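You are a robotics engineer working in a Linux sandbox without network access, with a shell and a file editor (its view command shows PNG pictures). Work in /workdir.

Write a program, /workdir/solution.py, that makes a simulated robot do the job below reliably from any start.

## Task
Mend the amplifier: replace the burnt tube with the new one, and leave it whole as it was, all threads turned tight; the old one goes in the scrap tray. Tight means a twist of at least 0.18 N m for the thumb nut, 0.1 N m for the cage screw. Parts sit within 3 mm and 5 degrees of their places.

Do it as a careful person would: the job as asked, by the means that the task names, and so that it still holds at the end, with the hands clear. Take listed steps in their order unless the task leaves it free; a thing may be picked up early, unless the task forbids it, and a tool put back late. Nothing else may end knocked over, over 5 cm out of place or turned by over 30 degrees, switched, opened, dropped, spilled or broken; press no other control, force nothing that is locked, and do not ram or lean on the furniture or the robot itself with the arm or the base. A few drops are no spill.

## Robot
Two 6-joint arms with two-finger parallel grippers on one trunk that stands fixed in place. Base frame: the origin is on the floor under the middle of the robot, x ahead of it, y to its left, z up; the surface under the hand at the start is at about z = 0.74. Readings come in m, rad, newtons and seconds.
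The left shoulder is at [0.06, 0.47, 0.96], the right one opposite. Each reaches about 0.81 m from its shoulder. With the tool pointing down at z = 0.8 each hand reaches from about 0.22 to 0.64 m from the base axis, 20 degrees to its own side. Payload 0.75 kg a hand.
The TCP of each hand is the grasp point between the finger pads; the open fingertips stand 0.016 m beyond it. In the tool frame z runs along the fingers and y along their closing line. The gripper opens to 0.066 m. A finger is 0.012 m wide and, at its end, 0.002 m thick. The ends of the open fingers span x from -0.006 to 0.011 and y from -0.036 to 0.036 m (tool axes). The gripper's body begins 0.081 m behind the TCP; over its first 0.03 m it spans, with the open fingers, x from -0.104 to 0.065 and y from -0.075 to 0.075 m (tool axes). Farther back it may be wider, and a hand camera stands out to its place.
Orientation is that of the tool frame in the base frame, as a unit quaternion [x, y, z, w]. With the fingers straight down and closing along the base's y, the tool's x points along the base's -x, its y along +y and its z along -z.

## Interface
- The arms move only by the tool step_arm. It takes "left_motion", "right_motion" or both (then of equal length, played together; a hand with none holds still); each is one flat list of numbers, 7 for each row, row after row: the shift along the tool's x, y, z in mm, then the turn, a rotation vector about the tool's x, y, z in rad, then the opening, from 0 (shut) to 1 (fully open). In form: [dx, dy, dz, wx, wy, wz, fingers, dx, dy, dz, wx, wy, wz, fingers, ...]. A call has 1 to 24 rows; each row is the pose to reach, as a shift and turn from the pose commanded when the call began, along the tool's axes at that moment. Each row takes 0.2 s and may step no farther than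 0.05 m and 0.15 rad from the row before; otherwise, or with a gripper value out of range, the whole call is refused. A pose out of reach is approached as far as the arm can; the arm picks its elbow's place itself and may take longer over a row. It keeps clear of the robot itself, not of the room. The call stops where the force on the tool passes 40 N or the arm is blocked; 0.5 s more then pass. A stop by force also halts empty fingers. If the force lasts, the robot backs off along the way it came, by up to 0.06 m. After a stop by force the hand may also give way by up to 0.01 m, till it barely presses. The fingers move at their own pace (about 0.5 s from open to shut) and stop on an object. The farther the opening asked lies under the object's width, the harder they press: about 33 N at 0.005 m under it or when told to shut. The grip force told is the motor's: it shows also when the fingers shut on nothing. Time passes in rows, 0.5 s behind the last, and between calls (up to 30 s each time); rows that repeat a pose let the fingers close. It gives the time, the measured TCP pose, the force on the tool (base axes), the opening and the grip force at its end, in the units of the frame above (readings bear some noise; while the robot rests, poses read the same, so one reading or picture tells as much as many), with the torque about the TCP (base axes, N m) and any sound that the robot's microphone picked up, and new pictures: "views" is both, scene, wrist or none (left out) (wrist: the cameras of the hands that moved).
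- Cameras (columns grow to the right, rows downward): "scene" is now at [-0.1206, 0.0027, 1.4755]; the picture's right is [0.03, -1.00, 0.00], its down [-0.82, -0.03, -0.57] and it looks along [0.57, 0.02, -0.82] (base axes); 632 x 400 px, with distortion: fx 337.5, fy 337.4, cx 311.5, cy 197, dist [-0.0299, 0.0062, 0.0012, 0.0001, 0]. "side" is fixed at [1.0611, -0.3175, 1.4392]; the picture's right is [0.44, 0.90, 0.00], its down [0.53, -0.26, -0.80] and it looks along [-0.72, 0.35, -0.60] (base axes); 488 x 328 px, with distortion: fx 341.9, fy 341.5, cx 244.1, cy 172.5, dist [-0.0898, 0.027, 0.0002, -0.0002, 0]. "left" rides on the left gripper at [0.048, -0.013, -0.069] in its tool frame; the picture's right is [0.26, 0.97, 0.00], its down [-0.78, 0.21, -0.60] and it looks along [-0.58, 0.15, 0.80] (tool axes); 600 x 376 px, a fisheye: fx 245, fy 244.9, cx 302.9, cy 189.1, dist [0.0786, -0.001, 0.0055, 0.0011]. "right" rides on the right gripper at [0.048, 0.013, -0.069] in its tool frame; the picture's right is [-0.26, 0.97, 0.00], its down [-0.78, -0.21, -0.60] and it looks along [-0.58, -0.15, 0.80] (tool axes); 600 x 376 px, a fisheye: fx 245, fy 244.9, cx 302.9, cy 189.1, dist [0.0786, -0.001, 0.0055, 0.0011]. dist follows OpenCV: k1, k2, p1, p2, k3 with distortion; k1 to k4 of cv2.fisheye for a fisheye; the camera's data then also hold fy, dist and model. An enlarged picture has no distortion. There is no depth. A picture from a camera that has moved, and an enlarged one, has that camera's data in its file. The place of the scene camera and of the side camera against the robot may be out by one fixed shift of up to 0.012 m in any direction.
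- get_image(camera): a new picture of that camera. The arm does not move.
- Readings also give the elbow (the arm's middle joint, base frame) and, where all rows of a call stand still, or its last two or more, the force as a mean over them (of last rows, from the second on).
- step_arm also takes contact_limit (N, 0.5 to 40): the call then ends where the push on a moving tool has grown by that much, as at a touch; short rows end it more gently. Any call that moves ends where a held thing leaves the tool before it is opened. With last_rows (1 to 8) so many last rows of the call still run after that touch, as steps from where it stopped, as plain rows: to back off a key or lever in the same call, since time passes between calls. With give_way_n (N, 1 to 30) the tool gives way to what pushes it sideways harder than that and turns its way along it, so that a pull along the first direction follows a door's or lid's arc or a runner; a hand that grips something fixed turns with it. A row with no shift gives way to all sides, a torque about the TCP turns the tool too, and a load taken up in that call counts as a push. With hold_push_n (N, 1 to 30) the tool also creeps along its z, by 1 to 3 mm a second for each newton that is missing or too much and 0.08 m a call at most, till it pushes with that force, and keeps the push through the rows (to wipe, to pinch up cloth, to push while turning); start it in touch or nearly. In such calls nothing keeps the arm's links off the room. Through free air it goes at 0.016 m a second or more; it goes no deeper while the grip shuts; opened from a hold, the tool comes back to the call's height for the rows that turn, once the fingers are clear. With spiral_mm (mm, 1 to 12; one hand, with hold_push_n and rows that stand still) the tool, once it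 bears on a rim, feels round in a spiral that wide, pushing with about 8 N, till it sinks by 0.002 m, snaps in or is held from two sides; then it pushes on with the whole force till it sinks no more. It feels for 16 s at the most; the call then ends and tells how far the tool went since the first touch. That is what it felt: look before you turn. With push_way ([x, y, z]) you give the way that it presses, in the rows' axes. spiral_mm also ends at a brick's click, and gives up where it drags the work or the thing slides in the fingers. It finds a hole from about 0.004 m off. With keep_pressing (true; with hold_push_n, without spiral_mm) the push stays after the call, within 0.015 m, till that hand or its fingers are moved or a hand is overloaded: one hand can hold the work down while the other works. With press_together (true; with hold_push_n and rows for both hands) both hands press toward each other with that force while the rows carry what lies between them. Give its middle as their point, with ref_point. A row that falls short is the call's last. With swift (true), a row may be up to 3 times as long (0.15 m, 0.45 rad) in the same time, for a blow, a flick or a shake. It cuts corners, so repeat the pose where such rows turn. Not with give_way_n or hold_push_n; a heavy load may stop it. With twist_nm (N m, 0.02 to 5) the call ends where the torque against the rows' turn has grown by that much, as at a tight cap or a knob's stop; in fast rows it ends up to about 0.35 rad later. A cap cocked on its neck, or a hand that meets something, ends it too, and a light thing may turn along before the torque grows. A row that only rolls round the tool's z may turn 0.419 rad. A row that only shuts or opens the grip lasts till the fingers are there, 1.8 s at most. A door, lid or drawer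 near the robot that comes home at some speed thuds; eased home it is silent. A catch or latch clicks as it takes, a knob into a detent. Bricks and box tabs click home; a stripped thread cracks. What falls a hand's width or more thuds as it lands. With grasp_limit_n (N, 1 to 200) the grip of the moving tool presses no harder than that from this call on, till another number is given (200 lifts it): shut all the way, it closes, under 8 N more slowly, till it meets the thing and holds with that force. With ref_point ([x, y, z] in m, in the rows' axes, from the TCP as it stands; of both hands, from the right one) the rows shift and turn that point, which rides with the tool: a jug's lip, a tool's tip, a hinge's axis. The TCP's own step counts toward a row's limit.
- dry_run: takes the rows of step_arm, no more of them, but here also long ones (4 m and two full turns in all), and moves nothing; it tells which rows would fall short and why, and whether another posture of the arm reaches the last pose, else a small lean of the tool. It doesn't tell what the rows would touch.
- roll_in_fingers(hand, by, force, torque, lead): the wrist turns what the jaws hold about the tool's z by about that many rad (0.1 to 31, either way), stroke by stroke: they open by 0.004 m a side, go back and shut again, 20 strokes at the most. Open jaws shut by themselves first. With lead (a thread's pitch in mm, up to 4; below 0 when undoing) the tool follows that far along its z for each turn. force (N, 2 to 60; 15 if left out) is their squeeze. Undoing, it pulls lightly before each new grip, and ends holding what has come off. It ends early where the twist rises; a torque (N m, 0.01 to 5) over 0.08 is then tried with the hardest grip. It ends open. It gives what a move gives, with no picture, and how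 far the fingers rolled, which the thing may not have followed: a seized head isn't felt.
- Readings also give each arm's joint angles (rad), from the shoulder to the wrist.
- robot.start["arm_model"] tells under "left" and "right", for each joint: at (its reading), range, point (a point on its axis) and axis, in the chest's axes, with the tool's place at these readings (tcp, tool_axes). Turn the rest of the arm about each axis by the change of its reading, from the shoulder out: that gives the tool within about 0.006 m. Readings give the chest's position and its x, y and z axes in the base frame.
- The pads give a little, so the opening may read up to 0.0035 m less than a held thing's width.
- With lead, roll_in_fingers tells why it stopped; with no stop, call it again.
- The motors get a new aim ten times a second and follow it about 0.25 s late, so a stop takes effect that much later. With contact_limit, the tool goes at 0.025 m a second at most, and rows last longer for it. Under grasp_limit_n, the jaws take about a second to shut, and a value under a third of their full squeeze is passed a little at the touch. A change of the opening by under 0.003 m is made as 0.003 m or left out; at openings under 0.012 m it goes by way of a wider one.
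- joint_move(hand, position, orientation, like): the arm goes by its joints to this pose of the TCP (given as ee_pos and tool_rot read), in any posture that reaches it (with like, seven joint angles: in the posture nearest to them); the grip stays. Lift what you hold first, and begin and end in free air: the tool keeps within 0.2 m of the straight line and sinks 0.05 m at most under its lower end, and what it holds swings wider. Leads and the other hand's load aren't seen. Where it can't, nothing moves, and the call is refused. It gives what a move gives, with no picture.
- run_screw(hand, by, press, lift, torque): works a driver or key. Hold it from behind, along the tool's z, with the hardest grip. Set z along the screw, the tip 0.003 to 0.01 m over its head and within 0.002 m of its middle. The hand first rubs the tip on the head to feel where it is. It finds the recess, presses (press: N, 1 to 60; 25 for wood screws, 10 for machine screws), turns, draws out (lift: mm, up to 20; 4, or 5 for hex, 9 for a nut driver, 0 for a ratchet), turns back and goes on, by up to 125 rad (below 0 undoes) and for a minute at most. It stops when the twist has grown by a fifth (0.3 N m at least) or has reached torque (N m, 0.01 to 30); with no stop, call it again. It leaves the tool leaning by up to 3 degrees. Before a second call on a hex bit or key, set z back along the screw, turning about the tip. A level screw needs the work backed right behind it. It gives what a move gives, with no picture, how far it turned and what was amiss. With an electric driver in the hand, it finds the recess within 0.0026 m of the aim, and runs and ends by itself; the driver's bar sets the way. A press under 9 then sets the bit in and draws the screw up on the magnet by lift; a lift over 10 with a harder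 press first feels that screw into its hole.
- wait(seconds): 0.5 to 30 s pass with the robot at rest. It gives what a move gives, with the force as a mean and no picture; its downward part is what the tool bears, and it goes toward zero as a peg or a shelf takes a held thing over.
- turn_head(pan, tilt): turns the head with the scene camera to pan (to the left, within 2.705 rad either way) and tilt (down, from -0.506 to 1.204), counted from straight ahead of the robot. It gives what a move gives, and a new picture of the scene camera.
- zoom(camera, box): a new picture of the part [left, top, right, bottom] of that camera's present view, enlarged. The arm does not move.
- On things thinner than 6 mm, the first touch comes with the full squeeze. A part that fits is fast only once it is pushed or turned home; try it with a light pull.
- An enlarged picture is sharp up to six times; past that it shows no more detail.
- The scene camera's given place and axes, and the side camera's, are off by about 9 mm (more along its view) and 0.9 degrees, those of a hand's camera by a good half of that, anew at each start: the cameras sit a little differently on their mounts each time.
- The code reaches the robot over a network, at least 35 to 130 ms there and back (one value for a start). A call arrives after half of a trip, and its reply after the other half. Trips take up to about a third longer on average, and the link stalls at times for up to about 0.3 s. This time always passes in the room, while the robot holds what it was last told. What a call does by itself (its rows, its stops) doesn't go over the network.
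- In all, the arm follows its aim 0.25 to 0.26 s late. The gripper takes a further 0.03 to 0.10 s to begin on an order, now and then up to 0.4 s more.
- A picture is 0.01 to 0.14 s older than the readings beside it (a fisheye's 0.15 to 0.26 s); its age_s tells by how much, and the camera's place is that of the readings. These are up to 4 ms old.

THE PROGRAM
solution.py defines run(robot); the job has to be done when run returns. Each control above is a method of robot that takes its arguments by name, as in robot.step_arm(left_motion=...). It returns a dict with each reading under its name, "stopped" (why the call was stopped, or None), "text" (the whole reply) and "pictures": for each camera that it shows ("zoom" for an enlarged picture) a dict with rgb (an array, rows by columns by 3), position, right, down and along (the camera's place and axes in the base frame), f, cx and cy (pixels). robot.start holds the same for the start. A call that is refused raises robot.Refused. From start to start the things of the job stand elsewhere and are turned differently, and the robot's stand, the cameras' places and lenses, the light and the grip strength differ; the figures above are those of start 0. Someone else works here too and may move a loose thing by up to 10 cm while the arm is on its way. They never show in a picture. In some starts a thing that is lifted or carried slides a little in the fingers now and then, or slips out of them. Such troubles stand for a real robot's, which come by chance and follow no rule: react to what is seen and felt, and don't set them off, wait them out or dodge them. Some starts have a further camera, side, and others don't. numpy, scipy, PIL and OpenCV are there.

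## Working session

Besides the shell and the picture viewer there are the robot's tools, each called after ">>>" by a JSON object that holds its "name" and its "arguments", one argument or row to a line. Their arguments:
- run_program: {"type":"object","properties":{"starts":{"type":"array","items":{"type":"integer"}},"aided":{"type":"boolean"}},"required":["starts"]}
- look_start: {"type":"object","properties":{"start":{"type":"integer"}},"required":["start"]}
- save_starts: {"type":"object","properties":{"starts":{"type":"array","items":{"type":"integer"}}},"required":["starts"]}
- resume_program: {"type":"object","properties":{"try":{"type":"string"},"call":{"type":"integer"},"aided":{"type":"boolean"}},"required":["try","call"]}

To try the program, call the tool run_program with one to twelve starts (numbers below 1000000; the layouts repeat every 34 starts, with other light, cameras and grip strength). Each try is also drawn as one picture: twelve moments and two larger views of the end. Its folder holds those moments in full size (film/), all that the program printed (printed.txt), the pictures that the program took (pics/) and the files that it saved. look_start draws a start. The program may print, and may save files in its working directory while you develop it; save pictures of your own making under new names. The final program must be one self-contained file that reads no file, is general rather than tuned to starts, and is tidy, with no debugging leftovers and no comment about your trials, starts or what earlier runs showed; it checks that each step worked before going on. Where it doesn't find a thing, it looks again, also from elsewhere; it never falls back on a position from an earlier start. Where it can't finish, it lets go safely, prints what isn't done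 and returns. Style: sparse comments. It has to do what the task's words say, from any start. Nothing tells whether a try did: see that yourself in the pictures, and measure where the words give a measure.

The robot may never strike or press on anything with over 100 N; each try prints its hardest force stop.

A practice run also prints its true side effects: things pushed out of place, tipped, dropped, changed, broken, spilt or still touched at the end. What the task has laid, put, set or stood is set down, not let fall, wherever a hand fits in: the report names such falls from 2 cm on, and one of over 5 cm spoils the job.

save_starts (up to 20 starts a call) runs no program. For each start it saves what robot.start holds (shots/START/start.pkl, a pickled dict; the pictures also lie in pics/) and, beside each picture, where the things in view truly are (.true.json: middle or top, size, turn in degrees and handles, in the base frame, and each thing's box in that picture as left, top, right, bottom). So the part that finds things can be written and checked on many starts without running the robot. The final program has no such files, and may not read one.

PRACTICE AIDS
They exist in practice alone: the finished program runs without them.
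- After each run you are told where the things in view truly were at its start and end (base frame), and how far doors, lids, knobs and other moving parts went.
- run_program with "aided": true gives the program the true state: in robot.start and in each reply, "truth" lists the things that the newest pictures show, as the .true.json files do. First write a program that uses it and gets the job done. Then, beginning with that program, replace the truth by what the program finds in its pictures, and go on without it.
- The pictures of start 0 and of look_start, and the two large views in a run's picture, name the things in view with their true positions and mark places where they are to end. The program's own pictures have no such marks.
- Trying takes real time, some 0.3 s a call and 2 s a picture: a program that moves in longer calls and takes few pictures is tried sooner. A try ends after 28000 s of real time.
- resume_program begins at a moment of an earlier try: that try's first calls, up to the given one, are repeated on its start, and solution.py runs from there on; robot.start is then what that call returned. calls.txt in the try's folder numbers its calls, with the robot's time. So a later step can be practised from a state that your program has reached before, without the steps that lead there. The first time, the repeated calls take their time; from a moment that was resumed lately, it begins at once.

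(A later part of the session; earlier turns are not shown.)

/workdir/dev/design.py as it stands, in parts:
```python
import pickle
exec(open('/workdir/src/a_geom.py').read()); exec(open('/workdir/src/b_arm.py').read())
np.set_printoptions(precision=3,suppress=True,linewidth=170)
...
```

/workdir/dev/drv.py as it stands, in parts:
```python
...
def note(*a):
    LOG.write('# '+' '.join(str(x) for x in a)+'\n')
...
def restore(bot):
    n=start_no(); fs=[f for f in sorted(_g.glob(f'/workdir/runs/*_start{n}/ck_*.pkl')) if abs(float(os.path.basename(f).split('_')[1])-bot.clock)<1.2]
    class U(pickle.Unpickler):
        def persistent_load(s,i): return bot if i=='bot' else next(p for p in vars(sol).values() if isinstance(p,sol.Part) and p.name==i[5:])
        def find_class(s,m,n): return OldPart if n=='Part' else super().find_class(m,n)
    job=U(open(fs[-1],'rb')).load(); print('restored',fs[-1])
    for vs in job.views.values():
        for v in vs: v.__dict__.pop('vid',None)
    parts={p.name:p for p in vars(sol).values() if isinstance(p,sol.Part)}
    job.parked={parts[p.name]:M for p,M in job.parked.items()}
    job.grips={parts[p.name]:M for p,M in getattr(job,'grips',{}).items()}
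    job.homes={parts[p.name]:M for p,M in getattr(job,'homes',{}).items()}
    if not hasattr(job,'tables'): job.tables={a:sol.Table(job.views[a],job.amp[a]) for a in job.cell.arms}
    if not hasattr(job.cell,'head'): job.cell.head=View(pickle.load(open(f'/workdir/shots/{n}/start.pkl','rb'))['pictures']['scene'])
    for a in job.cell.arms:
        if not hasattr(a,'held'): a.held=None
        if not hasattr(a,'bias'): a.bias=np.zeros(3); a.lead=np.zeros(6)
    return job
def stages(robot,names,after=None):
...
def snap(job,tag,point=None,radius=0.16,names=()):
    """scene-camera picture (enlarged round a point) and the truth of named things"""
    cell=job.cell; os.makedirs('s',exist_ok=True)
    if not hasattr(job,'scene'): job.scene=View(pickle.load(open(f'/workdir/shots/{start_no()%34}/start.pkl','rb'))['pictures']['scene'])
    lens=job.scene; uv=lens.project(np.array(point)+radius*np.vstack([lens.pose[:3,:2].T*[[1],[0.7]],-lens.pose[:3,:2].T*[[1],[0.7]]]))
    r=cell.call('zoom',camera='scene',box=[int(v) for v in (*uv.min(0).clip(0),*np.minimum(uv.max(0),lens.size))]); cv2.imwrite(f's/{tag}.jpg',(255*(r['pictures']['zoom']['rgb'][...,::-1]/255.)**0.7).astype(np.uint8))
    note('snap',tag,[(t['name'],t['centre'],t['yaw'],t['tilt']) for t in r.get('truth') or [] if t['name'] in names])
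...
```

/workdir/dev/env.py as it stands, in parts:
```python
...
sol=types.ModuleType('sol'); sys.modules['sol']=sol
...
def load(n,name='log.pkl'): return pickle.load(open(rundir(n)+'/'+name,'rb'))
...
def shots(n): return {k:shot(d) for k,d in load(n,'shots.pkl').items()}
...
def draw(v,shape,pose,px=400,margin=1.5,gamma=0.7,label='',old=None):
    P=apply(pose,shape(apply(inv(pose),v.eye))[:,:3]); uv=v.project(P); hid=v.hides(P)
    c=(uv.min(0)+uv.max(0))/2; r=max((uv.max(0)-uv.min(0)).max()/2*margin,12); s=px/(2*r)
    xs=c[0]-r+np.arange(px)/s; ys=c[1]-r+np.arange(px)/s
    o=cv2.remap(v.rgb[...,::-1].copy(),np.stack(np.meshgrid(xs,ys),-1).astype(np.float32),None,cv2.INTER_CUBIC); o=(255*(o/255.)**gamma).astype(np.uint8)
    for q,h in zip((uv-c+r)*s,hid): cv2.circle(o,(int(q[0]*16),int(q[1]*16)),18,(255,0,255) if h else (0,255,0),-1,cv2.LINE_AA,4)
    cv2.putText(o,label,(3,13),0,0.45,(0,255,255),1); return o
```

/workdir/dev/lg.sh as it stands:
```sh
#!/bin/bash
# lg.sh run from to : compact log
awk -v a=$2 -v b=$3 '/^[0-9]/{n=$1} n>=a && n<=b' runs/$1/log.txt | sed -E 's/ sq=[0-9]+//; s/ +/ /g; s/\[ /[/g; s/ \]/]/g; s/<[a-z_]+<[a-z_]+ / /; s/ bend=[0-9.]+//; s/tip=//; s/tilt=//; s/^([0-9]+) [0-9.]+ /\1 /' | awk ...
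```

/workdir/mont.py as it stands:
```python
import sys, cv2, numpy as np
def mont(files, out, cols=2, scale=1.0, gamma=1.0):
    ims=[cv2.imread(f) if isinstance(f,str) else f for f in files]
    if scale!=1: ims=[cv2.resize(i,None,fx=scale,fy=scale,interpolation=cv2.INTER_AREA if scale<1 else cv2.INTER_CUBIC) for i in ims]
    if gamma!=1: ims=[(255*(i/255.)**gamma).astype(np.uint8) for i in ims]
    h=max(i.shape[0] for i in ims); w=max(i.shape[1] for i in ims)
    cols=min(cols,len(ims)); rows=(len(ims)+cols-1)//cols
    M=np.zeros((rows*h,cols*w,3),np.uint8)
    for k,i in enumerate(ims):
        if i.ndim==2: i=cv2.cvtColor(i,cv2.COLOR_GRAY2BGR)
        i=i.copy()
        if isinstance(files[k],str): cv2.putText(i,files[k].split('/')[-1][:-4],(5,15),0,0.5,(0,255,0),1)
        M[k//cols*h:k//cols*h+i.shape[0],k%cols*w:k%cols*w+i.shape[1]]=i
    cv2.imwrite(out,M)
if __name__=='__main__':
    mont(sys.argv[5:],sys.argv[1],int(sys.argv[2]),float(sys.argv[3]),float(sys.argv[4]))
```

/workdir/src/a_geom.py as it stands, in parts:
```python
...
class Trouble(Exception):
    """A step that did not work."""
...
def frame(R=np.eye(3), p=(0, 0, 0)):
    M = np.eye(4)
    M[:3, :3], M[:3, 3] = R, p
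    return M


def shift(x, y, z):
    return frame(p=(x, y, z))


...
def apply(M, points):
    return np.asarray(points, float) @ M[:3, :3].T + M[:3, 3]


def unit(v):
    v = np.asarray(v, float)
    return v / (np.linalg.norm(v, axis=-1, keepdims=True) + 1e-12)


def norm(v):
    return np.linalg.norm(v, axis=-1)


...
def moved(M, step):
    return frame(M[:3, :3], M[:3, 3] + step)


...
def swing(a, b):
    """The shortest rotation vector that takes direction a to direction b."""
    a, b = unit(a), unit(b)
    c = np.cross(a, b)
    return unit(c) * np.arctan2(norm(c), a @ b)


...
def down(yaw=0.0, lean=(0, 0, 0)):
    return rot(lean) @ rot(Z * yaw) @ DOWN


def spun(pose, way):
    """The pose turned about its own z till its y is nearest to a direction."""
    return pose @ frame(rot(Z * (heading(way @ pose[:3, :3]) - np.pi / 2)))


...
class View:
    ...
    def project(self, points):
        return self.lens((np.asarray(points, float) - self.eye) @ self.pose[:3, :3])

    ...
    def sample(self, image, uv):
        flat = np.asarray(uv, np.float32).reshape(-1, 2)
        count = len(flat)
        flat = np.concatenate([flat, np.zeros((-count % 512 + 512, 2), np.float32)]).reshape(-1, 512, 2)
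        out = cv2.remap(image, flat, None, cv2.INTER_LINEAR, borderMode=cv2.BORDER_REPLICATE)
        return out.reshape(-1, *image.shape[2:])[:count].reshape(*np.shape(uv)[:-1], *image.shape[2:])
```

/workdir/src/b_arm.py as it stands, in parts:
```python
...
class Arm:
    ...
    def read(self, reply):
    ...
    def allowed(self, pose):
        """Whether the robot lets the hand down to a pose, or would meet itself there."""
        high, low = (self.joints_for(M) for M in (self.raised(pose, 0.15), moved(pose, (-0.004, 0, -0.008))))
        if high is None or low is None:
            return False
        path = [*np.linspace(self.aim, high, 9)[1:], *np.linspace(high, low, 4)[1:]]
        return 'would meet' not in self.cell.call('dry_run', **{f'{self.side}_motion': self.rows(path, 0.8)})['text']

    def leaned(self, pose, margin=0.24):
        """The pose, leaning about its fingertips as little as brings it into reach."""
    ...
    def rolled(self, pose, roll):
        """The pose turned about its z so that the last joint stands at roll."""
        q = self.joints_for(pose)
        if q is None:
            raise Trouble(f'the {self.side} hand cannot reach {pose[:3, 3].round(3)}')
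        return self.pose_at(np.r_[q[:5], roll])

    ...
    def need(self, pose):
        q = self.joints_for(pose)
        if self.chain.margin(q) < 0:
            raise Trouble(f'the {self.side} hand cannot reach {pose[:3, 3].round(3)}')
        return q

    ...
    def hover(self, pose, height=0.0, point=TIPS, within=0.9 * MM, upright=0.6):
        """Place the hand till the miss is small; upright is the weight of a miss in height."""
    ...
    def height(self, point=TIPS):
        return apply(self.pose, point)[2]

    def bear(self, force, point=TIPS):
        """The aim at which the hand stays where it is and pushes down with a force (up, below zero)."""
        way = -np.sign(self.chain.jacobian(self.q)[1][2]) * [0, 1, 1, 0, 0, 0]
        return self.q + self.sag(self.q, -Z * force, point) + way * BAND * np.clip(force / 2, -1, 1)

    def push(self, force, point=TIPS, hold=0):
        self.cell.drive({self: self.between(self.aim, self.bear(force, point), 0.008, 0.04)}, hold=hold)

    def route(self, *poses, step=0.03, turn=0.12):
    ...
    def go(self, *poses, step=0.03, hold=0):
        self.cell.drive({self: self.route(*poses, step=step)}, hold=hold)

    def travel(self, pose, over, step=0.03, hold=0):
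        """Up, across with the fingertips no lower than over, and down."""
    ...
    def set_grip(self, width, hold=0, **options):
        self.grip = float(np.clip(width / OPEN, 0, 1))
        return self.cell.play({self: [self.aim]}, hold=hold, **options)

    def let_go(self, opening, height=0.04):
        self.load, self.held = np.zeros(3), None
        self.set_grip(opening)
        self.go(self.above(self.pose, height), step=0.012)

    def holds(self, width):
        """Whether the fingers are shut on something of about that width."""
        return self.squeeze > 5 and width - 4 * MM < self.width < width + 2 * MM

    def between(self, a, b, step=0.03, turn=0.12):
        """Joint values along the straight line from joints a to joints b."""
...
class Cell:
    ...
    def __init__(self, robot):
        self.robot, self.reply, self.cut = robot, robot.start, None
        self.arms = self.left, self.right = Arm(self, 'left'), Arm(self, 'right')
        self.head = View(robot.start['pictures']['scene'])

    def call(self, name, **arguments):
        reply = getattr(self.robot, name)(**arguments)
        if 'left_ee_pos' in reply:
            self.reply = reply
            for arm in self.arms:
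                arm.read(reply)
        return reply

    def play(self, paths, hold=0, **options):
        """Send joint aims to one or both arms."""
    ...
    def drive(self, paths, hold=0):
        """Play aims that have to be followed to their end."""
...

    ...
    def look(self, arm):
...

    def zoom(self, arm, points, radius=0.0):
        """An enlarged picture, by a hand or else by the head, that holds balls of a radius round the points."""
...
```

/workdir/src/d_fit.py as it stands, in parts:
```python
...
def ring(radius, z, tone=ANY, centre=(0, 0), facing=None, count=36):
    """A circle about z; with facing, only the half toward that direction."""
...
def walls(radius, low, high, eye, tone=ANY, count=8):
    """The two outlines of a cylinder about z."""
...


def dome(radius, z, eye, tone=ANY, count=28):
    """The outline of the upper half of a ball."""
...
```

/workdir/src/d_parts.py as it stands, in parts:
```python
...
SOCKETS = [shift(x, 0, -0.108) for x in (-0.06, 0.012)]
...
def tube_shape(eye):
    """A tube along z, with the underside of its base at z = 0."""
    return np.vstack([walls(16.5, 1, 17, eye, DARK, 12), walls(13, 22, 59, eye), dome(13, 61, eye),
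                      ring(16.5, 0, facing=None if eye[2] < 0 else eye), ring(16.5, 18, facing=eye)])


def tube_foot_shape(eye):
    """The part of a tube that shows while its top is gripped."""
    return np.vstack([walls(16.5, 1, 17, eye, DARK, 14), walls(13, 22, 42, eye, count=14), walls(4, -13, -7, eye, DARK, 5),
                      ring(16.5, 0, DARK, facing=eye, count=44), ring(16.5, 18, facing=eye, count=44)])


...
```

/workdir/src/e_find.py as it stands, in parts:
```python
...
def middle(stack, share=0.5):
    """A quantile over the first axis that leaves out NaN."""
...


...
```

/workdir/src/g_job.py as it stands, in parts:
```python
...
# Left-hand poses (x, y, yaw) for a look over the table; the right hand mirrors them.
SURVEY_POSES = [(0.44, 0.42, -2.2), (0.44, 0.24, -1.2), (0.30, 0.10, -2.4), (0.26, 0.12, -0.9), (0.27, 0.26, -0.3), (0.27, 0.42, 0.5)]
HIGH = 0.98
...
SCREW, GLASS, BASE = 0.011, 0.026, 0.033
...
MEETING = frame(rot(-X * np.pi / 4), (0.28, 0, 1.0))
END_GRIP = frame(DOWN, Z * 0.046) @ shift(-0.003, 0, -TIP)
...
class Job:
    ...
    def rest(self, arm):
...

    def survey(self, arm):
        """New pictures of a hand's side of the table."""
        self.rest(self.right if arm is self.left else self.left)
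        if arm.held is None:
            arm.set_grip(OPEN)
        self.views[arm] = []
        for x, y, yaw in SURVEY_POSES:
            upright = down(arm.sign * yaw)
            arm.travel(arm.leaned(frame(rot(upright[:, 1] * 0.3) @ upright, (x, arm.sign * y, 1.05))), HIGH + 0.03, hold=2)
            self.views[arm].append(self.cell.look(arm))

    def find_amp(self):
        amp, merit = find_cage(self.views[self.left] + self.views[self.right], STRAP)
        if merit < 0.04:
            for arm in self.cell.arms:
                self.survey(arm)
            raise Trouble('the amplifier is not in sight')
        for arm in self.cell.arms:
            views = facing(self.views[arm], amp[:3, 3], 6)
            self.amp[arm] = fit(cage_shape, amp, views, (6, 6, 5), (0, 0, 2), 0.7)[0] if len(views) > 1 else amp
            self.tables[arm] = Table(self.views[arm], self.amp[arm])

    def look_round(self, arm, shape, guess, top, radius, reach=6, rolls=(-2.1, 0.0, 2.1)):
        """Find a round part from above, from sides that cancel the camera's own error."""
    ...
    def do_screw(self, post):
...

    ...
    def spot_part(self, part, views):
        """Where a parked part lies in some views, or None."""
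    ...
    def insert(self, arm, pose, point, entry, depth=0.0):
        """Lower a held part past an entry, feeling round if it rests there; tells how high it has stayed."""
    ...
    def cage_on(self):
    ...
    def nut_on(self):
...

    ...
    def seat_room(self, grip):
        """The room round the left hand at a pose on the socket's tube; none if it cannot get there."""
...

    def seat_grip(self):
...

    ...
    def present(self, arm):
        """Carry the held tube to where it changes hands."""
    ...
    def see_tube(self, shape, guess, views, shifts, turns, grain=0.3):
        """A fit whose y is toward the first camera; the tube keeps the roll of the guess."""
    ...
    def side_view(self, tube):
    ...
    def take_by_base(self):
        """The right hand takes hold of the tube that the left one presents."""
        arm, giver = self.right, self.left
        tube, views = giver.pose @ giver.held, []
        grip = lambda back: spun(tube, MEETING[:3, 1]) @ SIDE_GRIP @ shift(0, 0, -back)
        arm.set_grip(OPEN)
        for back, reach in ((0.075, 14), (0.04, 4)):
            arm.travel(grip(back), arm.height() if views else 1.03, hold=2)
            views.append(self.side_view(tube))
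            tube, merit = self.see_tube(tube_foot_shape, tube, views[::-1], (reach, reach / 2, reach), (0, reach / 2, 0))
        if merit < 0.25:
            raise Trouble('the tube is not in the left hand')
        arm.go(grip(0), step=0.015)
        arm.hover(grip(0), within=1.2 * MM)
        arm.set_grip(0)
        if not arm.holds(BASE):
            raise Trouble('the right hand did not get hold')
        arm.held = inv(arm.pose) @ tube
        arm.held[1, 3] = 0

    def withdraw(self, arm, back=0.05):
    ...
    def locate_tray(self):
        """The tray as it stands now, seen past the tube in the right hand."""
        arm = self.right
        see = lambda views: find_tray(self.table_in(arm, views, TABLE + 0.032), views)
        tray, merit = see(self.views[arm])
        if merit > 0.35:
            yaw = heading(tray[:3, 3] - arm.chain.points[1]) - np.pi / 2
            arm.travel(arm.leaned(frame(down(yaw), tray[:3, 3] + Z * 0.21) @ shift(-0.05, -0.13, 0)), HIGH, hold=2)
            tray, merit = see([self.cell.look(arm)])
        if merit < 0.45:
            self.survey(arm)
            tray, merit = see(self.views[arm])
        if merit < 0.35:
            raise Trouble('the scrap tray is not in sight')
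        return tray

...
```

View /workdir/v/a.png

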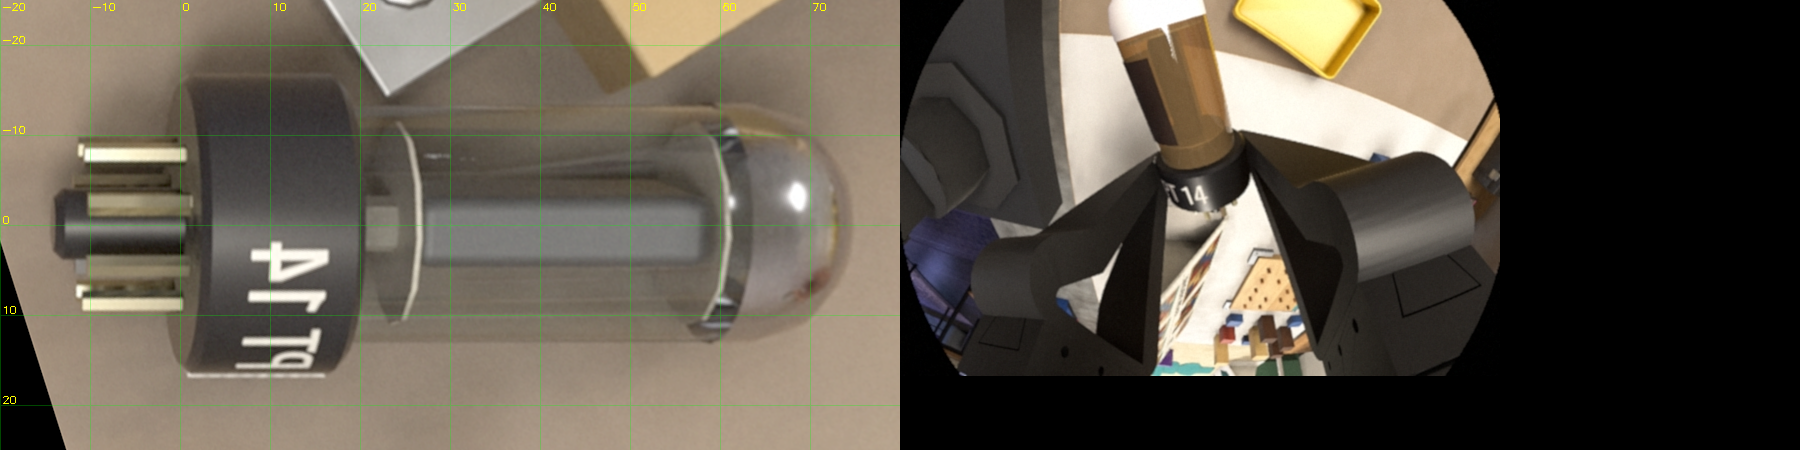

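```bash
cd /workdir && python3 - <<'E'
p='src/d_parts.py'; s=open(p).read()
s=s.replace("walls(13, 22, 59, eye), dome(13, 61, eye),","walls(13, 24, 61, eye, count=5), dome(13, 61, eye),")
s=s.replace("ring(16.5, 0, facing=None if eye[2] < 0 else eye), ring(16.5, 18, facing=eye)])","ring(16.5, 0, facing=None if eye[2] < 0 else eye), ring(16.5, 18, facing=eye)])")
open(p,'w').write(s)
p='src/b_arm.py'; s=open(p).read()
s=s.replace('''        return 'would meet' not in self.cell.call('dry_run', **{f'{self.side}_motion': self.rows(path, 0.8)})['text']
''','''        rows = np.reshape(self.rows(path, 0.8), (-1, 7))
        for before, row in zip(rows, rows[1:]):
            row[3:6] = min(row[3:6], row[3:6] - 2 * np.pi * unit(row[3:6]), key=lambda turn: norm(turn - before[3:6]))
        return 'would meet' not in self.cell.call('dry_run', **{f'{self.side}_motion': rows.ravel().tolist()})['text']
''')
open(p,'w').write(s)
p='src/g_job.py'; s=open(p).read()
s=s.replace("@ shift(-0.05, -0.13, 0))","@ shift(0.01, -0.14, 0))")
s=s.replace('''        if arm.held is None:
            arm.set_grip(OPEN)
        self.views[arm] = []
        for x, y, yaw in SURVEY_POSES:
            upright = down(arm.sign * yaw)
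            arm.travel(arm.leaned(frame(rot(upright[:, 1] * 0.3) @ upright, (x, arm.sign * y, 1.05))), HIGH + 0.03, hold=2)
            self.views[arm].append(self.cell.look(arm))
''','''        if arm.held is None:
            arm.set_grip(OPEN)
        views = []
        for x, y, yaw in SURVEY_POSES:
            upright = down(arm.sign * yaw)
            arm.travel(arm.leaned(frame(rot(upright[:, 1] * 0.3) @ upright, (x, arm.sign * y, 1.05))), HIGH + 0.03, hold=2)
            views.append(self.cell.look(arm))
        if arm.held is None:
            self.views[arm] = views
        return views
''')
s=s.replace('''            self.survey(arm)
            tray, merit = see(self.views[arm])
''','''            tray, merit = see(self.survey(arm))
''')
s=s.replace('''                self.survey(arm)
                pose = self.spot_part(part, self.views[arm])
''','''                pose = self.spot_part(part, self.survey(arm))
''')
s=s.replace('''                self.survey(arm)
                views, refuted = self.views[arm], refuted if attempt < 5 else []
''','''                views, refuted = self.survey(arm), refuted if attempt < 5 else []
''')
s+='''
    def take_by_top(self, grip=None):
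        """The left hand takes hold of the tube that the right one presents."""
        arm, giver = self.left, self.right
        tube, views = giver.pose @ giver.held, []
        arm.set_grip(OPEN)
        away = spun(tube, MEETING[:3, 0]) @ END_GRIP @ shift(0, 0, -0.045)
        if norm((arm.pose - away)[:3, 3]) > 0.06:
            arm.travel(away, 1.05)
        else:
            arm.go(arm.rolled(away, arm.q[5]))
        for roll in np.array([2.1, 0, -2.1]) * (1 if arm.q[5] > 0 else -1):
            arm.roll(roll, hold=1)
            views.append(self.cell.zoom(arm, apply(tube, Z * 0.04), 0.045))
        tube, merit = self.see_tube(tube_shape, tube, views, (10, 10, 10), (8, 8, 0), 0.5)
        if merit < 0.35:
            raise Trouble('the tube is not in the right hand')
        pose = arm.rolled(tube @ END_GRIP @ shift(0.003, 0, 0), arm.q[5]) @ shift(-0.003, 0, 0) if grip is None else tube @ grip
        arm.roll(arm.need(pose)[5])
        arm.go(pose, step=0.015)
        arm.hover(pose, within=1.0 * MM)
        arm.set_grip(0)
        if not arm.holds(GLASS):
            raise Trouble('the left hand did not get hold')
        arm.held = inv(arm.pose) @ tube

    def inspect_tube(self):
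        """Turn the left hand's tube before the right camera to learn how it sits and where its key line is."""
        arm, rows, misses, strips = self.left, [], [], []
        angles = np.radians(np.arange(0, 360, 2))
        outward = np.c_[np.cos(angles), np.sin(angles), 0 * angles]
        wall = 0.0165 * outward + Z * np.linspace(0.003, 0.014, 9)[:, None, None]
        for roll in np.linspace(2.62, -2.62, 6) * (1 if arm.q[5] > 0 else -1):
            arm.roll(roll, hold=2)
            guess = arm.pose @ arm.held
            view = self.side_view(guess)
            tube, merit = self.see_tube(tube_foot_shape, guess, [view], (7, 3, 10), (0, 6, 0))
            if merit > 0.3:
                local, eye = inv(guess) @ tube, apply(inv(tube), view.eye)
                rows.append(np.r_[unit(np.cross(Z, eye))[:2], 1])
                misses.append([local[:2, 3] @ rows[-1][:2], local[:2, 2] @ rows[-1][:2], local[2, 3]])
                strip = np.log(view.sample(view.grey, view.project(apply(tube, wall))) + 14)
                line = (strip - np.maximum(np.roll(strip, 4, 1), np.roll(strip, -4, 1)))
                strips.append(np.where(outward @ unit(eye * [1, 1, 0]) > 0.4, np.sort(line, 0)[1], np.nan))
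                STRIPS.append(strip)
        if len(rows) < 5:
            raise Trouble('the tube is not seen in the left hand')
        offset, slant, _ = np.linalg.lstsq(rows, misses, rcond=None)[0].T
        note('misses', (np.array(misses) * 1000).round(1).tolist(), offset * 1000, np.degrees(slant))
        arm.held = arm.held @ frame(rot(swing(Z, [*slant[:2], 1])), (*offset[:2], np.median(misses, 0)[2]))
        line = np.nan_to_num(middle(np.array(strips), 0))
        note('line', line.argmax() * 2, np.sort(line)[::-1][:8], np.nan_to_num(np.array(strips))[:, line.argmax()])
        if line.max() < 0.2:
            raise Trouble('the key line is not in sight')
        near = (line - line.max() / 2).clip(0) * (outward @ outward[line.argmax()] > 0.98)
        arm.held = spun(arm.held, -arm.held[:3, :3] @ (near @ outward))
'''
s=s.replace("SURVEY_POSES = [","STRIPS = []\nSURVEY_POSES = [")
open(p,'w').write(s)
E
python3 dev/ft.py 24 | cut -d'|' -f1
cat > solution.py <<'E'
exec(open('/workdir/dev/drv.py').read())
def top(job):
    job.take_by_top(); job.withdraw(job.right,0.045); note(job.left.held)
def inspect_(job):
    job.inspect_tube(); note(job.left.held); cv2.imwrite('strips.png',cv2.resize((np.exp(np.vstack(sol.STRIPS))-14).clip(0,255).astype(np.uint8),None,fx=6,fy=6))
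    note('room',job.seat_room(inv(job.left.held)))
def run(robot): stages(robot,[top,inspect_])
E
tail -1 runs/050_start68/calls.txt
```

```text
2 0.49 [-5.8 -4.5 -0. ] yaw 102 tilt 92 163.0 94 1.9s [0.49, 0.28, 0.21, 0.45, 0.19, 0.24, 0.31, 0.39, 0.16, 0.19] 
3 0.42 [-3.4 -4.   2.8] yaw 16 tilt 91 88.0 94 1.8s [0.42, 0.35, 0.3, 0.21, 0.31, 0.15, 0.24, 0.32, 0.16, 0.17] 
4 0.32 [-43.4 -16.1   1.2] yaw -147 tilt 93 88.0 94 1.9s [0.22, 0.24, 0.32, 0.31, 0.11, 0.22, 0.11, 0.32, 0.16, 0.2] 
5 0.45 [ 5.3  5.4 -0.6] yaw 13 tilt 93 -8.0 100 1.9s [0.45, 0.27, 0.22, 0.37, 0.28, 0.31, 0.28, 0.36, 0.17, 0.17] 
7 0.44 [ 1.8 -2.8 -5.1] yaw -113 tilt 97 -41.0 94 1.8s [0.27, 0.44, 0.33, 0.39, 0.28, 0.22, 0.21, 0.27, 0.15, 0.16] 
9 0.52 [ 2.4  1.8 -0.2] yaw -103 tilt 94 -34.0 94 1.8s [0.32, 0.52, 0.27, 0.25, 0.23, 0.17, 0.37, 0.22, 0.16, 0.19] 
11 0.55 [ 0.3  2.3 -2. ] yaw 35 tilt 96 104.0 94 2.0s [0.55, 0.32, 0.27, 0.38, 0.21, 0.25, 0.19, 0.26, 0.12, 0.19] 
14 0.45 [-6.1  0.6 -1.1] yaw -48 tilt 95 53.0 94 2.1s [0.2, 0.35, 0.26, 0.45, 0.34, 0.33, 0.35, 0.26, 0.15, 0.11] 
15 0.70 [-3.4 -0.2  0.3] yaw 0 tilt 0 -90.0 0 1.9s [0.33, 0.35, 0.19, 0.35, 0.38, 0.26, 0.31, 0.21, 0.7, 0.12] 
21 0.40 [-1.8 -3.4  0.7] yaw 13 tilt 95 -5.0 100 1.8s [0.4, 0.27, 0.28, 0.18, 0.38, 0.22, 0.29, 0.22, 0.22, 0.17] 
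27 0.49 [-2.7 -4.8  3.4] yaw -31 tilt 92 40.0 94 1.7s [0.34, 0.49, 0.2, 0.3, 0.25, 0.31, 0.29, 0.31, 0.15, 0.18] 
31 0.29 [-7.5 -8.4 -1.3] yaw -163 tilt 94 -86.0 94 1.7s [0.28, 0.29, 0.26, 0.28, 0.25, 0.26, 0.23, 0.18, 0.15, 0.2] 
373 661.7 s wait
```

>>> {"name": "resume_program", "arguments": {
  "try": "050_start68",
  "call": 373,
  "aided": true
}}

```text
start 68: the program ran to its end; ended at 688 s after 27 calls; force stops 0; side effects: pa tube new is still touched; picture: runs/051_start68/film.png
truly, at the start (base frame, m): tube retainer bar middle [0.409, 0.134, 0.879], turned -90.0 degrees; tube cage middle [0.409, 0.11, 0.873], turned -90.0 degrees; rectifier tube middle [0.409, 0.044, 0.838], turned -90.0 degrees; tube middle [0.409, 0.098, 0.842], turned -90.0 degrees; tube middle [0.317, -0.064, 0.755], turned 11.0 degrees; thumb nut middle [0.409, 0.134, 0.893], turned -90.0 degrees; cage screw middle [0.409, 0.218, 0.916], turned -90.0 degrees; cage screw middle [0.409, 0.002, 0.916], turned -90.0 degrees; burnt tube middle [0.409, 0.17, 0.842], turned -90.0 degrees; scrap top [0.47, -0.274, 0.744], turned -108.0 degrees; tube power amplifier middle [0.445, 0.11, 0.829], turned -90.0 degrees; cross screwdriver middle [0.497, -0.129, 0.755], turned -6.0 degrees; scrap tray middle [0.47, -0.274, 0.756], turned -108.0 degrees; leaflet middle [0.702, 0.244, 0.873], turned -76.0 degrees
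truly, at the end (base frame, m): tube retainer bar middle [0.296, 0.346, 0.746], turned 0.0 degrees; tube cage middle [0.434, 0.495, 0.817], turned 0.0 degrees; rectifier tube middle [0.409, 0.044, 0.838], turned -90.0 degrees; tube middle [0.409, 0.098, 0.842], turned -90.0 degrees; tube middle [0.282, 0.024, 1.011], turned -16.0 degrees; thumb nut middle [0.446, 0.361, 0.748], turned -31.0 degrees; cage screw middle [0.325, 0.495, 0.86], turned 133.0 degrees; cage screw middle [0.541, 0.496, 0.86], turned 118.0 degrees; burnt tube middle [0.461, -0.277, 0.759], turned -117.0 degrees; scrap top [0.47, -0.274, 0.744], turned -108.0 degrees; tube power amplifier middle [0.445, 0.11, 0.829], turned -90.0 degrees; cross screwdriver middle [0.497, -0.129, 0.755], turned -6.0 degrees; scrap tray middle [0.47, -0.274, 0.756], turned -108.0 degrees
restored /workdir/runs/050_start68/ck_661.7_show.pkl
top ok t=678 n=15 real=17
FAILED Trouble('the key line is not in sight') t=688 n=27 ['inspect_:5', 'inspect_tube:626']
```

```bash
cd /workdir && dev/lg.sh 051_start68 0 70 | cut -c1-200; rm -f v/a.png; python3 - <<'E'
exec(open('dev/env.py').read())
F=load(51,'fits.pkl'); S=shots(51); ims=[]
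for f in F[1:]:
    v=S[f['views'][0]]; ims.append(draw(v,tube_foot_shape,f['pose'],400,1.3))
mont(ims,'v/a.png',3)
E
```

```text
# ===== top
1 l set_grip<take_by_top n=1 [280.9 63.6 1062.6] [0.2 -40.7] q6=-0.983 w=66.1 F=[-5.1 7.1 -1.5] 
2 l go<take_by_top n=1 [280.7 61.2 1065.9] [0.2 -40.9] q6=-0.984 w=66.1 F=[-7.2 9.5 -5.7] 
3 l roll<take_by_top n=4 [279.6 59.8 1066.9] [0.1 -41.1] q6=-2.103 w=66.1 F=[-1.7 2.9 2.3] 
4 zoom zoom<take_by_top 
5 l roll<take_by_top n=7 [279.8 59.3 1067.] [0.2 -41.1] q6=-0.008 w=66.1 F=[-2.6 0.9 1.5] 
6 zoom zoom<take_by_top 
7 l roll<take_by_top n=7 [279.7 59.6 1066.4] [0.2 -41.] q6=2.097 w=66.1 F=[-1.3 0.1 0.] 
8 zoom zoom<take_by_top 
# fit0 tube_shape v=3 at [279.5 -0.3 998.8] moved [0.2 0.3 1.3] [-2. -0.5 0.5] merit 0.56
9 l roll<take_by_top n=1 [279.6 59.4 1066.4] [0.2 -41.1] q6=2.082 w=66.1 F=[3.4 -3.2 4.3] 
10 l go<take_by_top n=4 [279.5 36.4 1026.3] [0.6 -42.1] q6=2.079 w=66.1 F=[1.4 0.4 5.5] 
11 l place n=7 [278.6 34.7 1027.8] [0.7 -42.1] q6=2.091 w=66.1 F=[0.2 -0.3 6.1]  miss [0.2 0.9 -0.1] bias [0.1 0.5 -0.]
12 l set_grip<take_by_top n=1 [279.3 34.6 1026.9] [0.7 -42.2] q6=2.080 w=24.3 F=[3.3 -2.9 6.2] 
13 r set_grip<withdraw n=1 [279.1 8.2 994.2] [-0.2 40.1] q6=2.164 w=66.1 F=[3.2 3.3 3.] 
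14 r go<withdraw n=5 [278.6 -23.6 1023.3] [-0.4 39.8] q6=2.183 w=66.1 F=[9.6 14.3 -1.3] 
# [[-0.9716 -0.2365 0.0009 0.0029]
 [-0.2365 0.9716 0.0007 0.0005]
 [-0.001 0.0005 -1. 0.0609]
 [0. 0. 0. 1.]]
15 wait 
# ===== inspect_
16 l roll<inspect_tube n=4 [279. 35.8 1024.3] [0.6 -41.9] q6=2.621 w=24.3 F=[-5.6 4.1 0.2] 
17 zoom zoom 
# fit1 tube_foot_shape v=1 at [280.1 -0.6 993.3] moved [-0.5 -1.8 -2.5] [-0.1 0.5 -0.5] merit 0.60
18 l roll<inspect_tube n=5 [279.2 35.9 1024.3] [0.6 -42.] q6=1.574 w=24.3 F=[-1.8 3.8 0.1] 
19 zoom zoom 
# fit2 tube_foot_shape v=1 at [279. -0.8 994.2] moved [1.1 -2.3 -1.3] [-0. 0.1 -0.1] merit 0.60
20 l roll<inspect_tube n=5 [279.4 35.8 1024.2] [0.6 -42.] q6=0.520 w=24.3 F=[0.4 -1.3 4.3] 
21 zoom zoom 
# fit3 tube_foot_shape v=1 at [279.5 0.4 991.8] moved [2.5 -2.9 -1.7] [0.1 -0.7 0.8] merit 0.62
22 l roll<inspect_tube n=5 [279.3 35.9 1023.9] [0.6 -42.] q6=-0.524 w=24.3 F=[-5.1 4.7 0.] 
23 zoom zoom 
# fit4 tube_foot_shape v=1 at [279.2 1.7 988.] moved [0.6 -3.2 -3.6] [0. -0. 0.] merit 0.62
24 l roll<inspect_tube n=5 [279.4 36.2 1023.2] [0.5 -41.9] q6=-1.567 w=24.3 F=[-3.1 3.5 0.3] 
25 zoom zoom 
# fit5 tube_foot_shape v=1 at [280.6 2.6 986.6] moved [-1. -2.5 -4.4] [0.1 -0.5 0.6] merit 0.64
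26 l roll<inspect_tube n=5 [279.5 36.5 1022.8] [0.5 -41.8] q6=-2.612 w=24.3 F=[-5. 4.6 -0.4] 
27 zoom zoom 
# fit6 tube_foot_shape v=1 at [281.2 0.9 990.7] moved [-1.6 -2.7 -1.7] [-0. 0.2 -0.3] merit 0.61 misses [[-0.5, 12.6, -3.0], [1.0, 1.9, -2.6], [2.3, -18.1, -3.3], [0.6, -0.7, -4.8], [-0.9, -14.1, -4.8
# line 82 [-0.0028 -0.0083 -0.0279 -0.0472 -0.0478 -0.0525 -0.0537 -0.056] [0. 0. 0. 0. 0.7419 -0.0028]
```

View /workdir/v/a.png

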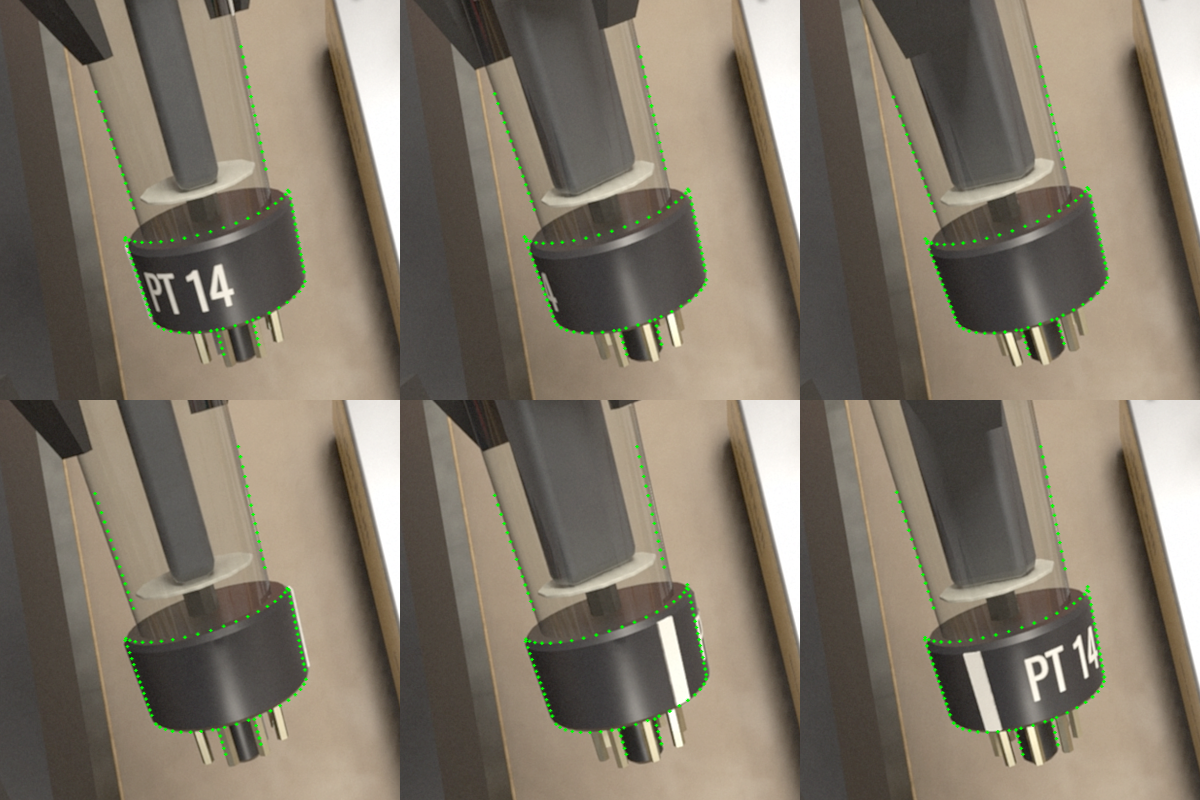

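```bash
cd /workdir && python3 - <<'E'
p='src/d_parts.py'; s=open(p).read()
s=s.replace("ring(16.5, 0, DARK, facing=eye, count=44), ring(16.5, 18, facing=eye, count=44)])","ring(16.5, 0, DARK, facing=eye, count=44), ring(13, 18, facing=eye, count=36)])")
open(p,'w').write(s)
p='src/g_job.py'; s=open(p).read()
s=s.replace("STRIPS = []\n","")
a=s.index('    def inspect_tube')
s=s[:a]+'''    def inspect_tube(self):
        """Turn the left hand's tube before the right camera to learn how it sits and where its key line is."""
        arm, rows, misses, line = self.left, [], [], np.zeros(180)
        outward = ring(1 / MM, 0, count=180)[:, :3]
        wall = 0.0167 * outward + Z * np.linspace(0.0025, 0.0145, 9)[:, None, None]
        for roll in np.linspace(2.62, -2.62, 6) * (1 if arm.q[5] > 0 else -1):
            arm.roll(roll, hold=2)
            guess = arm.pose @ arm.held
            view = self.side_view(guess)
            tube, merit = self.see_tube(tube_foot_shape, guess, [view], (8, 4, 12), (0, 8, 0))
            if merit > 0.3:
                local, front = inv(guess) @ tube, unit(apply(inv(tube), view.eye) * [1, 1, 0])
                across = np.cross(Z, front)
                rows.append([*across[:2], 1])
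                misses.append([local[:3, 3] @ across, local[:3, 2] @ across, local[2, 3]])
                strip = np.log(view.sample(view.grey, view.project(apply(tube, wall))) + 14)
                lighter = np.sort(strip - np.maximum(np.roll(strip, 8, 1), np.roll(strip, -8, 1)), 0)[1]
                line += (lighter - 0.35).clip(0) * (outward @ front - 0.45).clip(0)
        if len(rows) < 5 or not line.any():
            raise Trouble('the key line of the tube is not in sight')
        offset, slant, _ = np.linalg.lstsq(rows, misses, rcond=None)[0].T
        note('misses', (np.array(misses) * 1000).round(1).tolist(), offset * 1000, np.degrees(slant), line.argmax() * 2, line[line > 0])
        key = (line * (outward @ outward[line.argmax()] > 0.96)) @ outward
        arm.held = arm.held @ spun(frame(rot(swing(Z, [*slant[:2], 1])), (*offset[:2], np.median(misses, 0)[2])), -key)

    def hand_to_left(self):
        """Get the new tube into the left hand so that it can be plugged in."""
        self.present(self.right)
        grip = None
        for _ in range(4):
            self.take_by_top(grip)
            self.withdraw(self.right, 0.045)
            self.inspect_tube()
            held = self.left.held
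            note('room', self.seat_room(inv(held)), np.degrees(norm(held[:2, 2])), apply(held, Z * 0.048))
            if self.seat_room(inv(held)) > 0.005 and norm(held[:2, 2]) < 0.06 and norm(apply(held, Z * 0.048) - (0.003, 0, 0.014)) < 0.007:
                return
            grip = self.seat_grip()
            self.left.roll(self.left.need(spun(self.left.pose, MEETING[:3, 0]))[5])
            self.take_by_base()
            self.withdraw(self.left, 0.045)
        raise Trouble('the new tube does not sit well in the fingers')

    def see_socket(self):
        socket = self.look_round(self.left, socket_shape, self.deck @ SOCKETS[self.burnt], 0, 0.02, 4)
        note('socket', None if socket is None else (socket - self.deck @ SOCKETS[self.burnt])[:3, 3] * 1000)

    def plug_tube(self):
        arm, socket = self.left, self.deck @ SOCKETS[self.burnt]
        pose, foot = socket @ inv(arm.held), arm.held[:3, 3]
        arm.travel(moved(pose, Z * 0.05), HIGH, step=0.02)
        left = self.insert(arm, pose, foot, 0.014)
        note('left', left)
        for force in (12, 18, 24):
            arm.push(force, foot, hold=1)
            note('pushed', force, arm.height(foot) - socket[2, 3])
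'''
s=s.replace('''            arm.travel(grip(back), arm.height() if views else 1.03, hold=2)
''','''            arm.travel(grip(back), 1.03 if norm((grip(back) - arm.pose)[:3, 3]) > 0.08 else 0, hold=2)
''')
open(p,'w').write(s)
E
cat > solution.py <<'E'
exec(open('/workdir/dev/drv.py').read())
def plug(job):
    job.rest(job.right); job.plug_tube(); snap(job,'in',(job.deck@SOCKETS[0])[:3,3]+Z*0.02,0.06,('tube',))
def run(robot): stages(robot,['hand_to_left',plug])
E
```

```text
(no output)
```

>>> {"name": "resume_program", "arguments": {
  "try": "050_start68",
  "call": 373,
  "aided": true
}}

```text
start 68: the program ran to its end; ended at 716 s after 39 calls; force stops 1, the hardest at 40 N; side effects: pa tube new is still touched; picture: runs/052_start68/film.png
truly, at the start (base frame, m): tube retainer bar middle [0.409, 0.134, 0.879], turned -90.0 degrees; tube cage middle [0.409, 0.11, 0.873], turned -90.0 degrees; rectifier tube middle [0.409, 0.044, 0.838], turned -90.0 degrees; tube middle [0.409, 0.098, 0.842], turned -90.0 degrees; tube middle [0.317, -0.064, 0.755], turned 11.0 degrees; thumb nut middle [0.409, 0.134, 0.893], turned -90.0 degrees; cage screw middle [0.409, 0.218, 0.916], turned -90.0 degrees; cage screw middle [0.409, 0.002, 0.916], turned -90.0 degrees; burnt tube middle [0.409, 0.17, 0.842], turned -90.0 degrees; scrap top [0.47, -0.274, 0.744], turned -108.0 degrees; tube power amplifier middle [0.445, 0.11, 0.829], turned -90.0 degrees; cross screwdriver middle [0.497, -0.129, 0.755], turned -6.0 degrees; scrap tray middle [0.47, -0.274, 0.756], turned -108.0 degrees; leaflet middle [0.702, 0.244, 0.873], turned -76.0 degrees
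truly, at the end (base frame, m): tube retainer bar middle [0.296, 0.346, 0.746], turned 0.0 degrees; tube cage middle [0.434, 0.495, 0.817], turned 0.0 degrees; rectifier tube middle [0.409, 0.044, 0.838], turned -90.0 degrees; tube middle [0.409, 0.098, 0.842], turned -90.0 degrees; tube middle [0.409, 0.17, 0.842], turned -89.0 degrees; thumb nut middle [0.446, 0.361, 0.748], turned -31.0 degrees; cage screw middle [0.325, 0.495, 0.86], turned 133.0 degrees; burnt tube middle [0.461, -0.277, 0.759], turned -117.0 degrees; scrap top [0.47, -0.274, 0.744], turned -108.0 degrees; tube power amplifier middle [0.445, 0.11, 0.829], turned -90.0 degrees; leaflet middle [0.702, 0.244, 0.873], turned -76.0 degrees; cross screwdriver middle [0.497, -0.129, 0.755], turned -6.0 degrees; scrap tray middle [0.47, -0.274, 0.756], turned -108.0 degrees; medium diffuser block middle [0.58, -0.535, 0.778], turned 95.0 degrees
restored /workdir/runs/050_start68/ck_661.7_show.pkl
hand_to_left ok t=689 n=28 real=29
FAILED Trouble('stopped in row 3 (left hand): the force on the tool passed its limit at 40 N (the readings are from after the stop)') t=716 n=39 ['plug:3', 'plug_tube:652', 'push:261', 'drive:352']
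```

```bash
cd /workdir && dev/lg.sh 052_start68 26 70 | cut -c1-220; grep -a "misses" runs/052_start68/log.txt
```

```text
26 l roll n=5 [281. 36. 1025.4] [0.4 -40.9] q6=-2.611 w=24.3 F=[-4.2 5.1 -1.1] 
27 zoom zoom 
# fit6 tube_foot_shape v=1 at [283.8 -0.2 992.4] moved [-1.4 -3.5 -2.6] [0. -0.4 0.4] merit 0.63 misses [[-0.5, 9.6, -4.1], [1.2, 14.6, -3.9], [2.0, -2.2, 0.9], [0.4, -9.2, -4.8], [-1.8, -3.6, 1.0], [-1.5, -9.0, -4.4]] [
# room 0.007871565544788557 0.5992080622998973 [0.0019 0.0002 0.0169]
28 wait 
# ===== plug
29 r go n=20 [300. -378.1 1042.6] [-0. 0.] q6=-0.092 w=66.1 F=[2.8 2.7 -7.9] 
30 l go n=24 [346.7 106.1 999.9] [-1.4 -22.3] q6=0.183 w=24.3 F=[-11.2 10.4 -0.8] 
31 l go n=24 [407.3 171. 929.2] [0.5 0.4] q6=2.717 w=24.3 F=[0.8 -0.2 4.5] 
32 l go n=1 [407.1 171.1 912.9] [0.5 0.4] q6=2.719 w=24.3 F=[0.8 -1.2 5.3] 
33 l place n=6 [406.7 170. 883.3] [0.4 0.4] q6=2.713 w=24.3 F=[1.1 -0.8 4.5]  miss [0.2 1.4 -0.7] bias [0.1 1. -0.3]
34 l place n=7 [407. 172. 882.7] [0.5 0.3] q6=2.709 w=24.3 F=[0.3 -1.4 5.6]  miss [-0.2 -0.6 -0.2] bias [0. 0.8 -0.4]
35 l lower n=7 [407.3 172.1 866.] [0.4 0.3] q6=2.710 w=24.3 F=[0.3 -1.6 5.1] 
36 l lower n=4 [407.7 171.5 862.7] [0.6 0.2] q6=2.711 w=24.3 F=[2.9 -3.2 13.2] 
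# left 0.0001959790678003337
37 l push<plug_tube n=4 [407.6 171.5 861.4] [0.5 0.2] q6=2.711 w=24.3 F=[5.5 -4.8 25.3] heard: snap
# pushed 12 -0.001161180421714314
38 l push<plug_tube n=3 [407.5 171.5 860.1] [0.7 0.1] q6=2.712 w=24.3 F=[8.8 -7.2 37.6] 
# pushed 18 -0.0024428067133419606
39 l push<plug_tube n=3 [407.4 171.5 859.6] [0.7 0.] q6=2.711 w=24.3 F=[5.1 -5.3 3.6] stops so far: 1, the hardest at 40 N | stopped in row 3 (left hand): the force on th
# misses [[-0.5, 9.6, -4.1], [1.2, 14.6, -3.9], [2.0, -2.2, 0.9], [0.4, -9.2, -4.8], [-1.8, -3.6, 1.0], [-1.5, -9.0, -4.4]] [ 1.9027 -0.0805 -0.0315] [ 0.2886 -0.5572  0.0061] 74 [0.2058 0.4754 0.4667 0.4688 0.4434 0.4081 0.1936 0.0179]
```

```bash
cd /workdir && python3 - <<'E'
p='src/b_arm.py'; s=open(p).read()
s=s.replace('''        self.robot, self.reply, self.cut = robot, robot.start, None
''','''        self.robot, self.cut, self.snapped = robot, None, False
''')
s=s.replace('''            self.reply = reply
''','''            self.snapped |= any(line.startswith('heard') and 'snap' in line for line in reply['text'].splitlines())
''')
s=s.replace('''        self.cell.drive({self: self.between(self.aim, self.bear(force, point), 0.008, 0.04)}, hold=hold)
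''','''        self.cell.play({self: self.between(self.aim, self.bear(force, point), 0.008, 0.04)}, hold=hold)
''')
open(p,'w').write(s)
p='src/g_job.py'; s=open(p).read()
a=s.index('    def see_socket')
s=s[:a]+'''    def plug_tube(self):
        """Push the left hand's tube into the socket; tells whether it snapped home."""
        arm, socket = self.left, self.deck @ SOCKETS[self.burnt]
        pose, foot = socket @ inv(arm.held), arm.held[:3, 3]
        self.rest(self.right)
        arm.travel(moved(pose, Z * 0.05), HIGH, step=0.02)
        self.cell.snapped = False
        if self.insert(arm, pose, foot, 0.014) < 0.0085:
            for force in (9, 12, 15, 18, 21):
                if not (self.cell.snapped or self.cell.cut):
                    arm.push(force, foot, hold=1)
        if not self.cell.snapped:
            arm.go(moved(pose, Z * 0.05), step=0.008)
            return False
        arm.let_go(GLASS + 0.012, 0.06)
        return True
'''
open(p,'w').write(s)
p='dev/drv.py'; s=open(p).read()
s=s.replace("    for a in job.cell.arms:\n        if not hasattr(a,'held')","    job.cell.__dict__.setdefault('snapped',False)\n    for a in job.cell.arms:\n        if not hasattr(a,'held')")
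open(p,'w').write(s)
E
cat > solution.py <<'E'
exec(open('/workdir/dev/drv.py').read())
def plug(job):
    assert job.plug_tube()
def nut(job):
    job.nut_on(); snap(job,'nut',job.deck[:3,3]-Z*0.04,0.07,('thumb nut','tube retainer bar'))
def cage(job):
    job.cage_on(); snap(job,'cage',job.deck[:3,3]-Z*0.04,0.16,('tube cage','cage screw'))
def s0(job): job.do_screw(0); snap(job,'s0',job.deck[:3,3]-Z*0.04,0.16,('tube cage','cage screw'))
def s1(job): job.do_screw(1); job.rest(job.right); job.rest(job.left); snap(job,'s1',job.deck[:3,3]-Z*0.04,0.16,('tube cage','cage screw'))
def run(robot): stages(robot,[plug,'bar_on',nut,cage,s0,s1])
E
grep -n "wait" runs/052_start68/calls.txt | tail -1
```

```text
401:401 688.9 s wait
```

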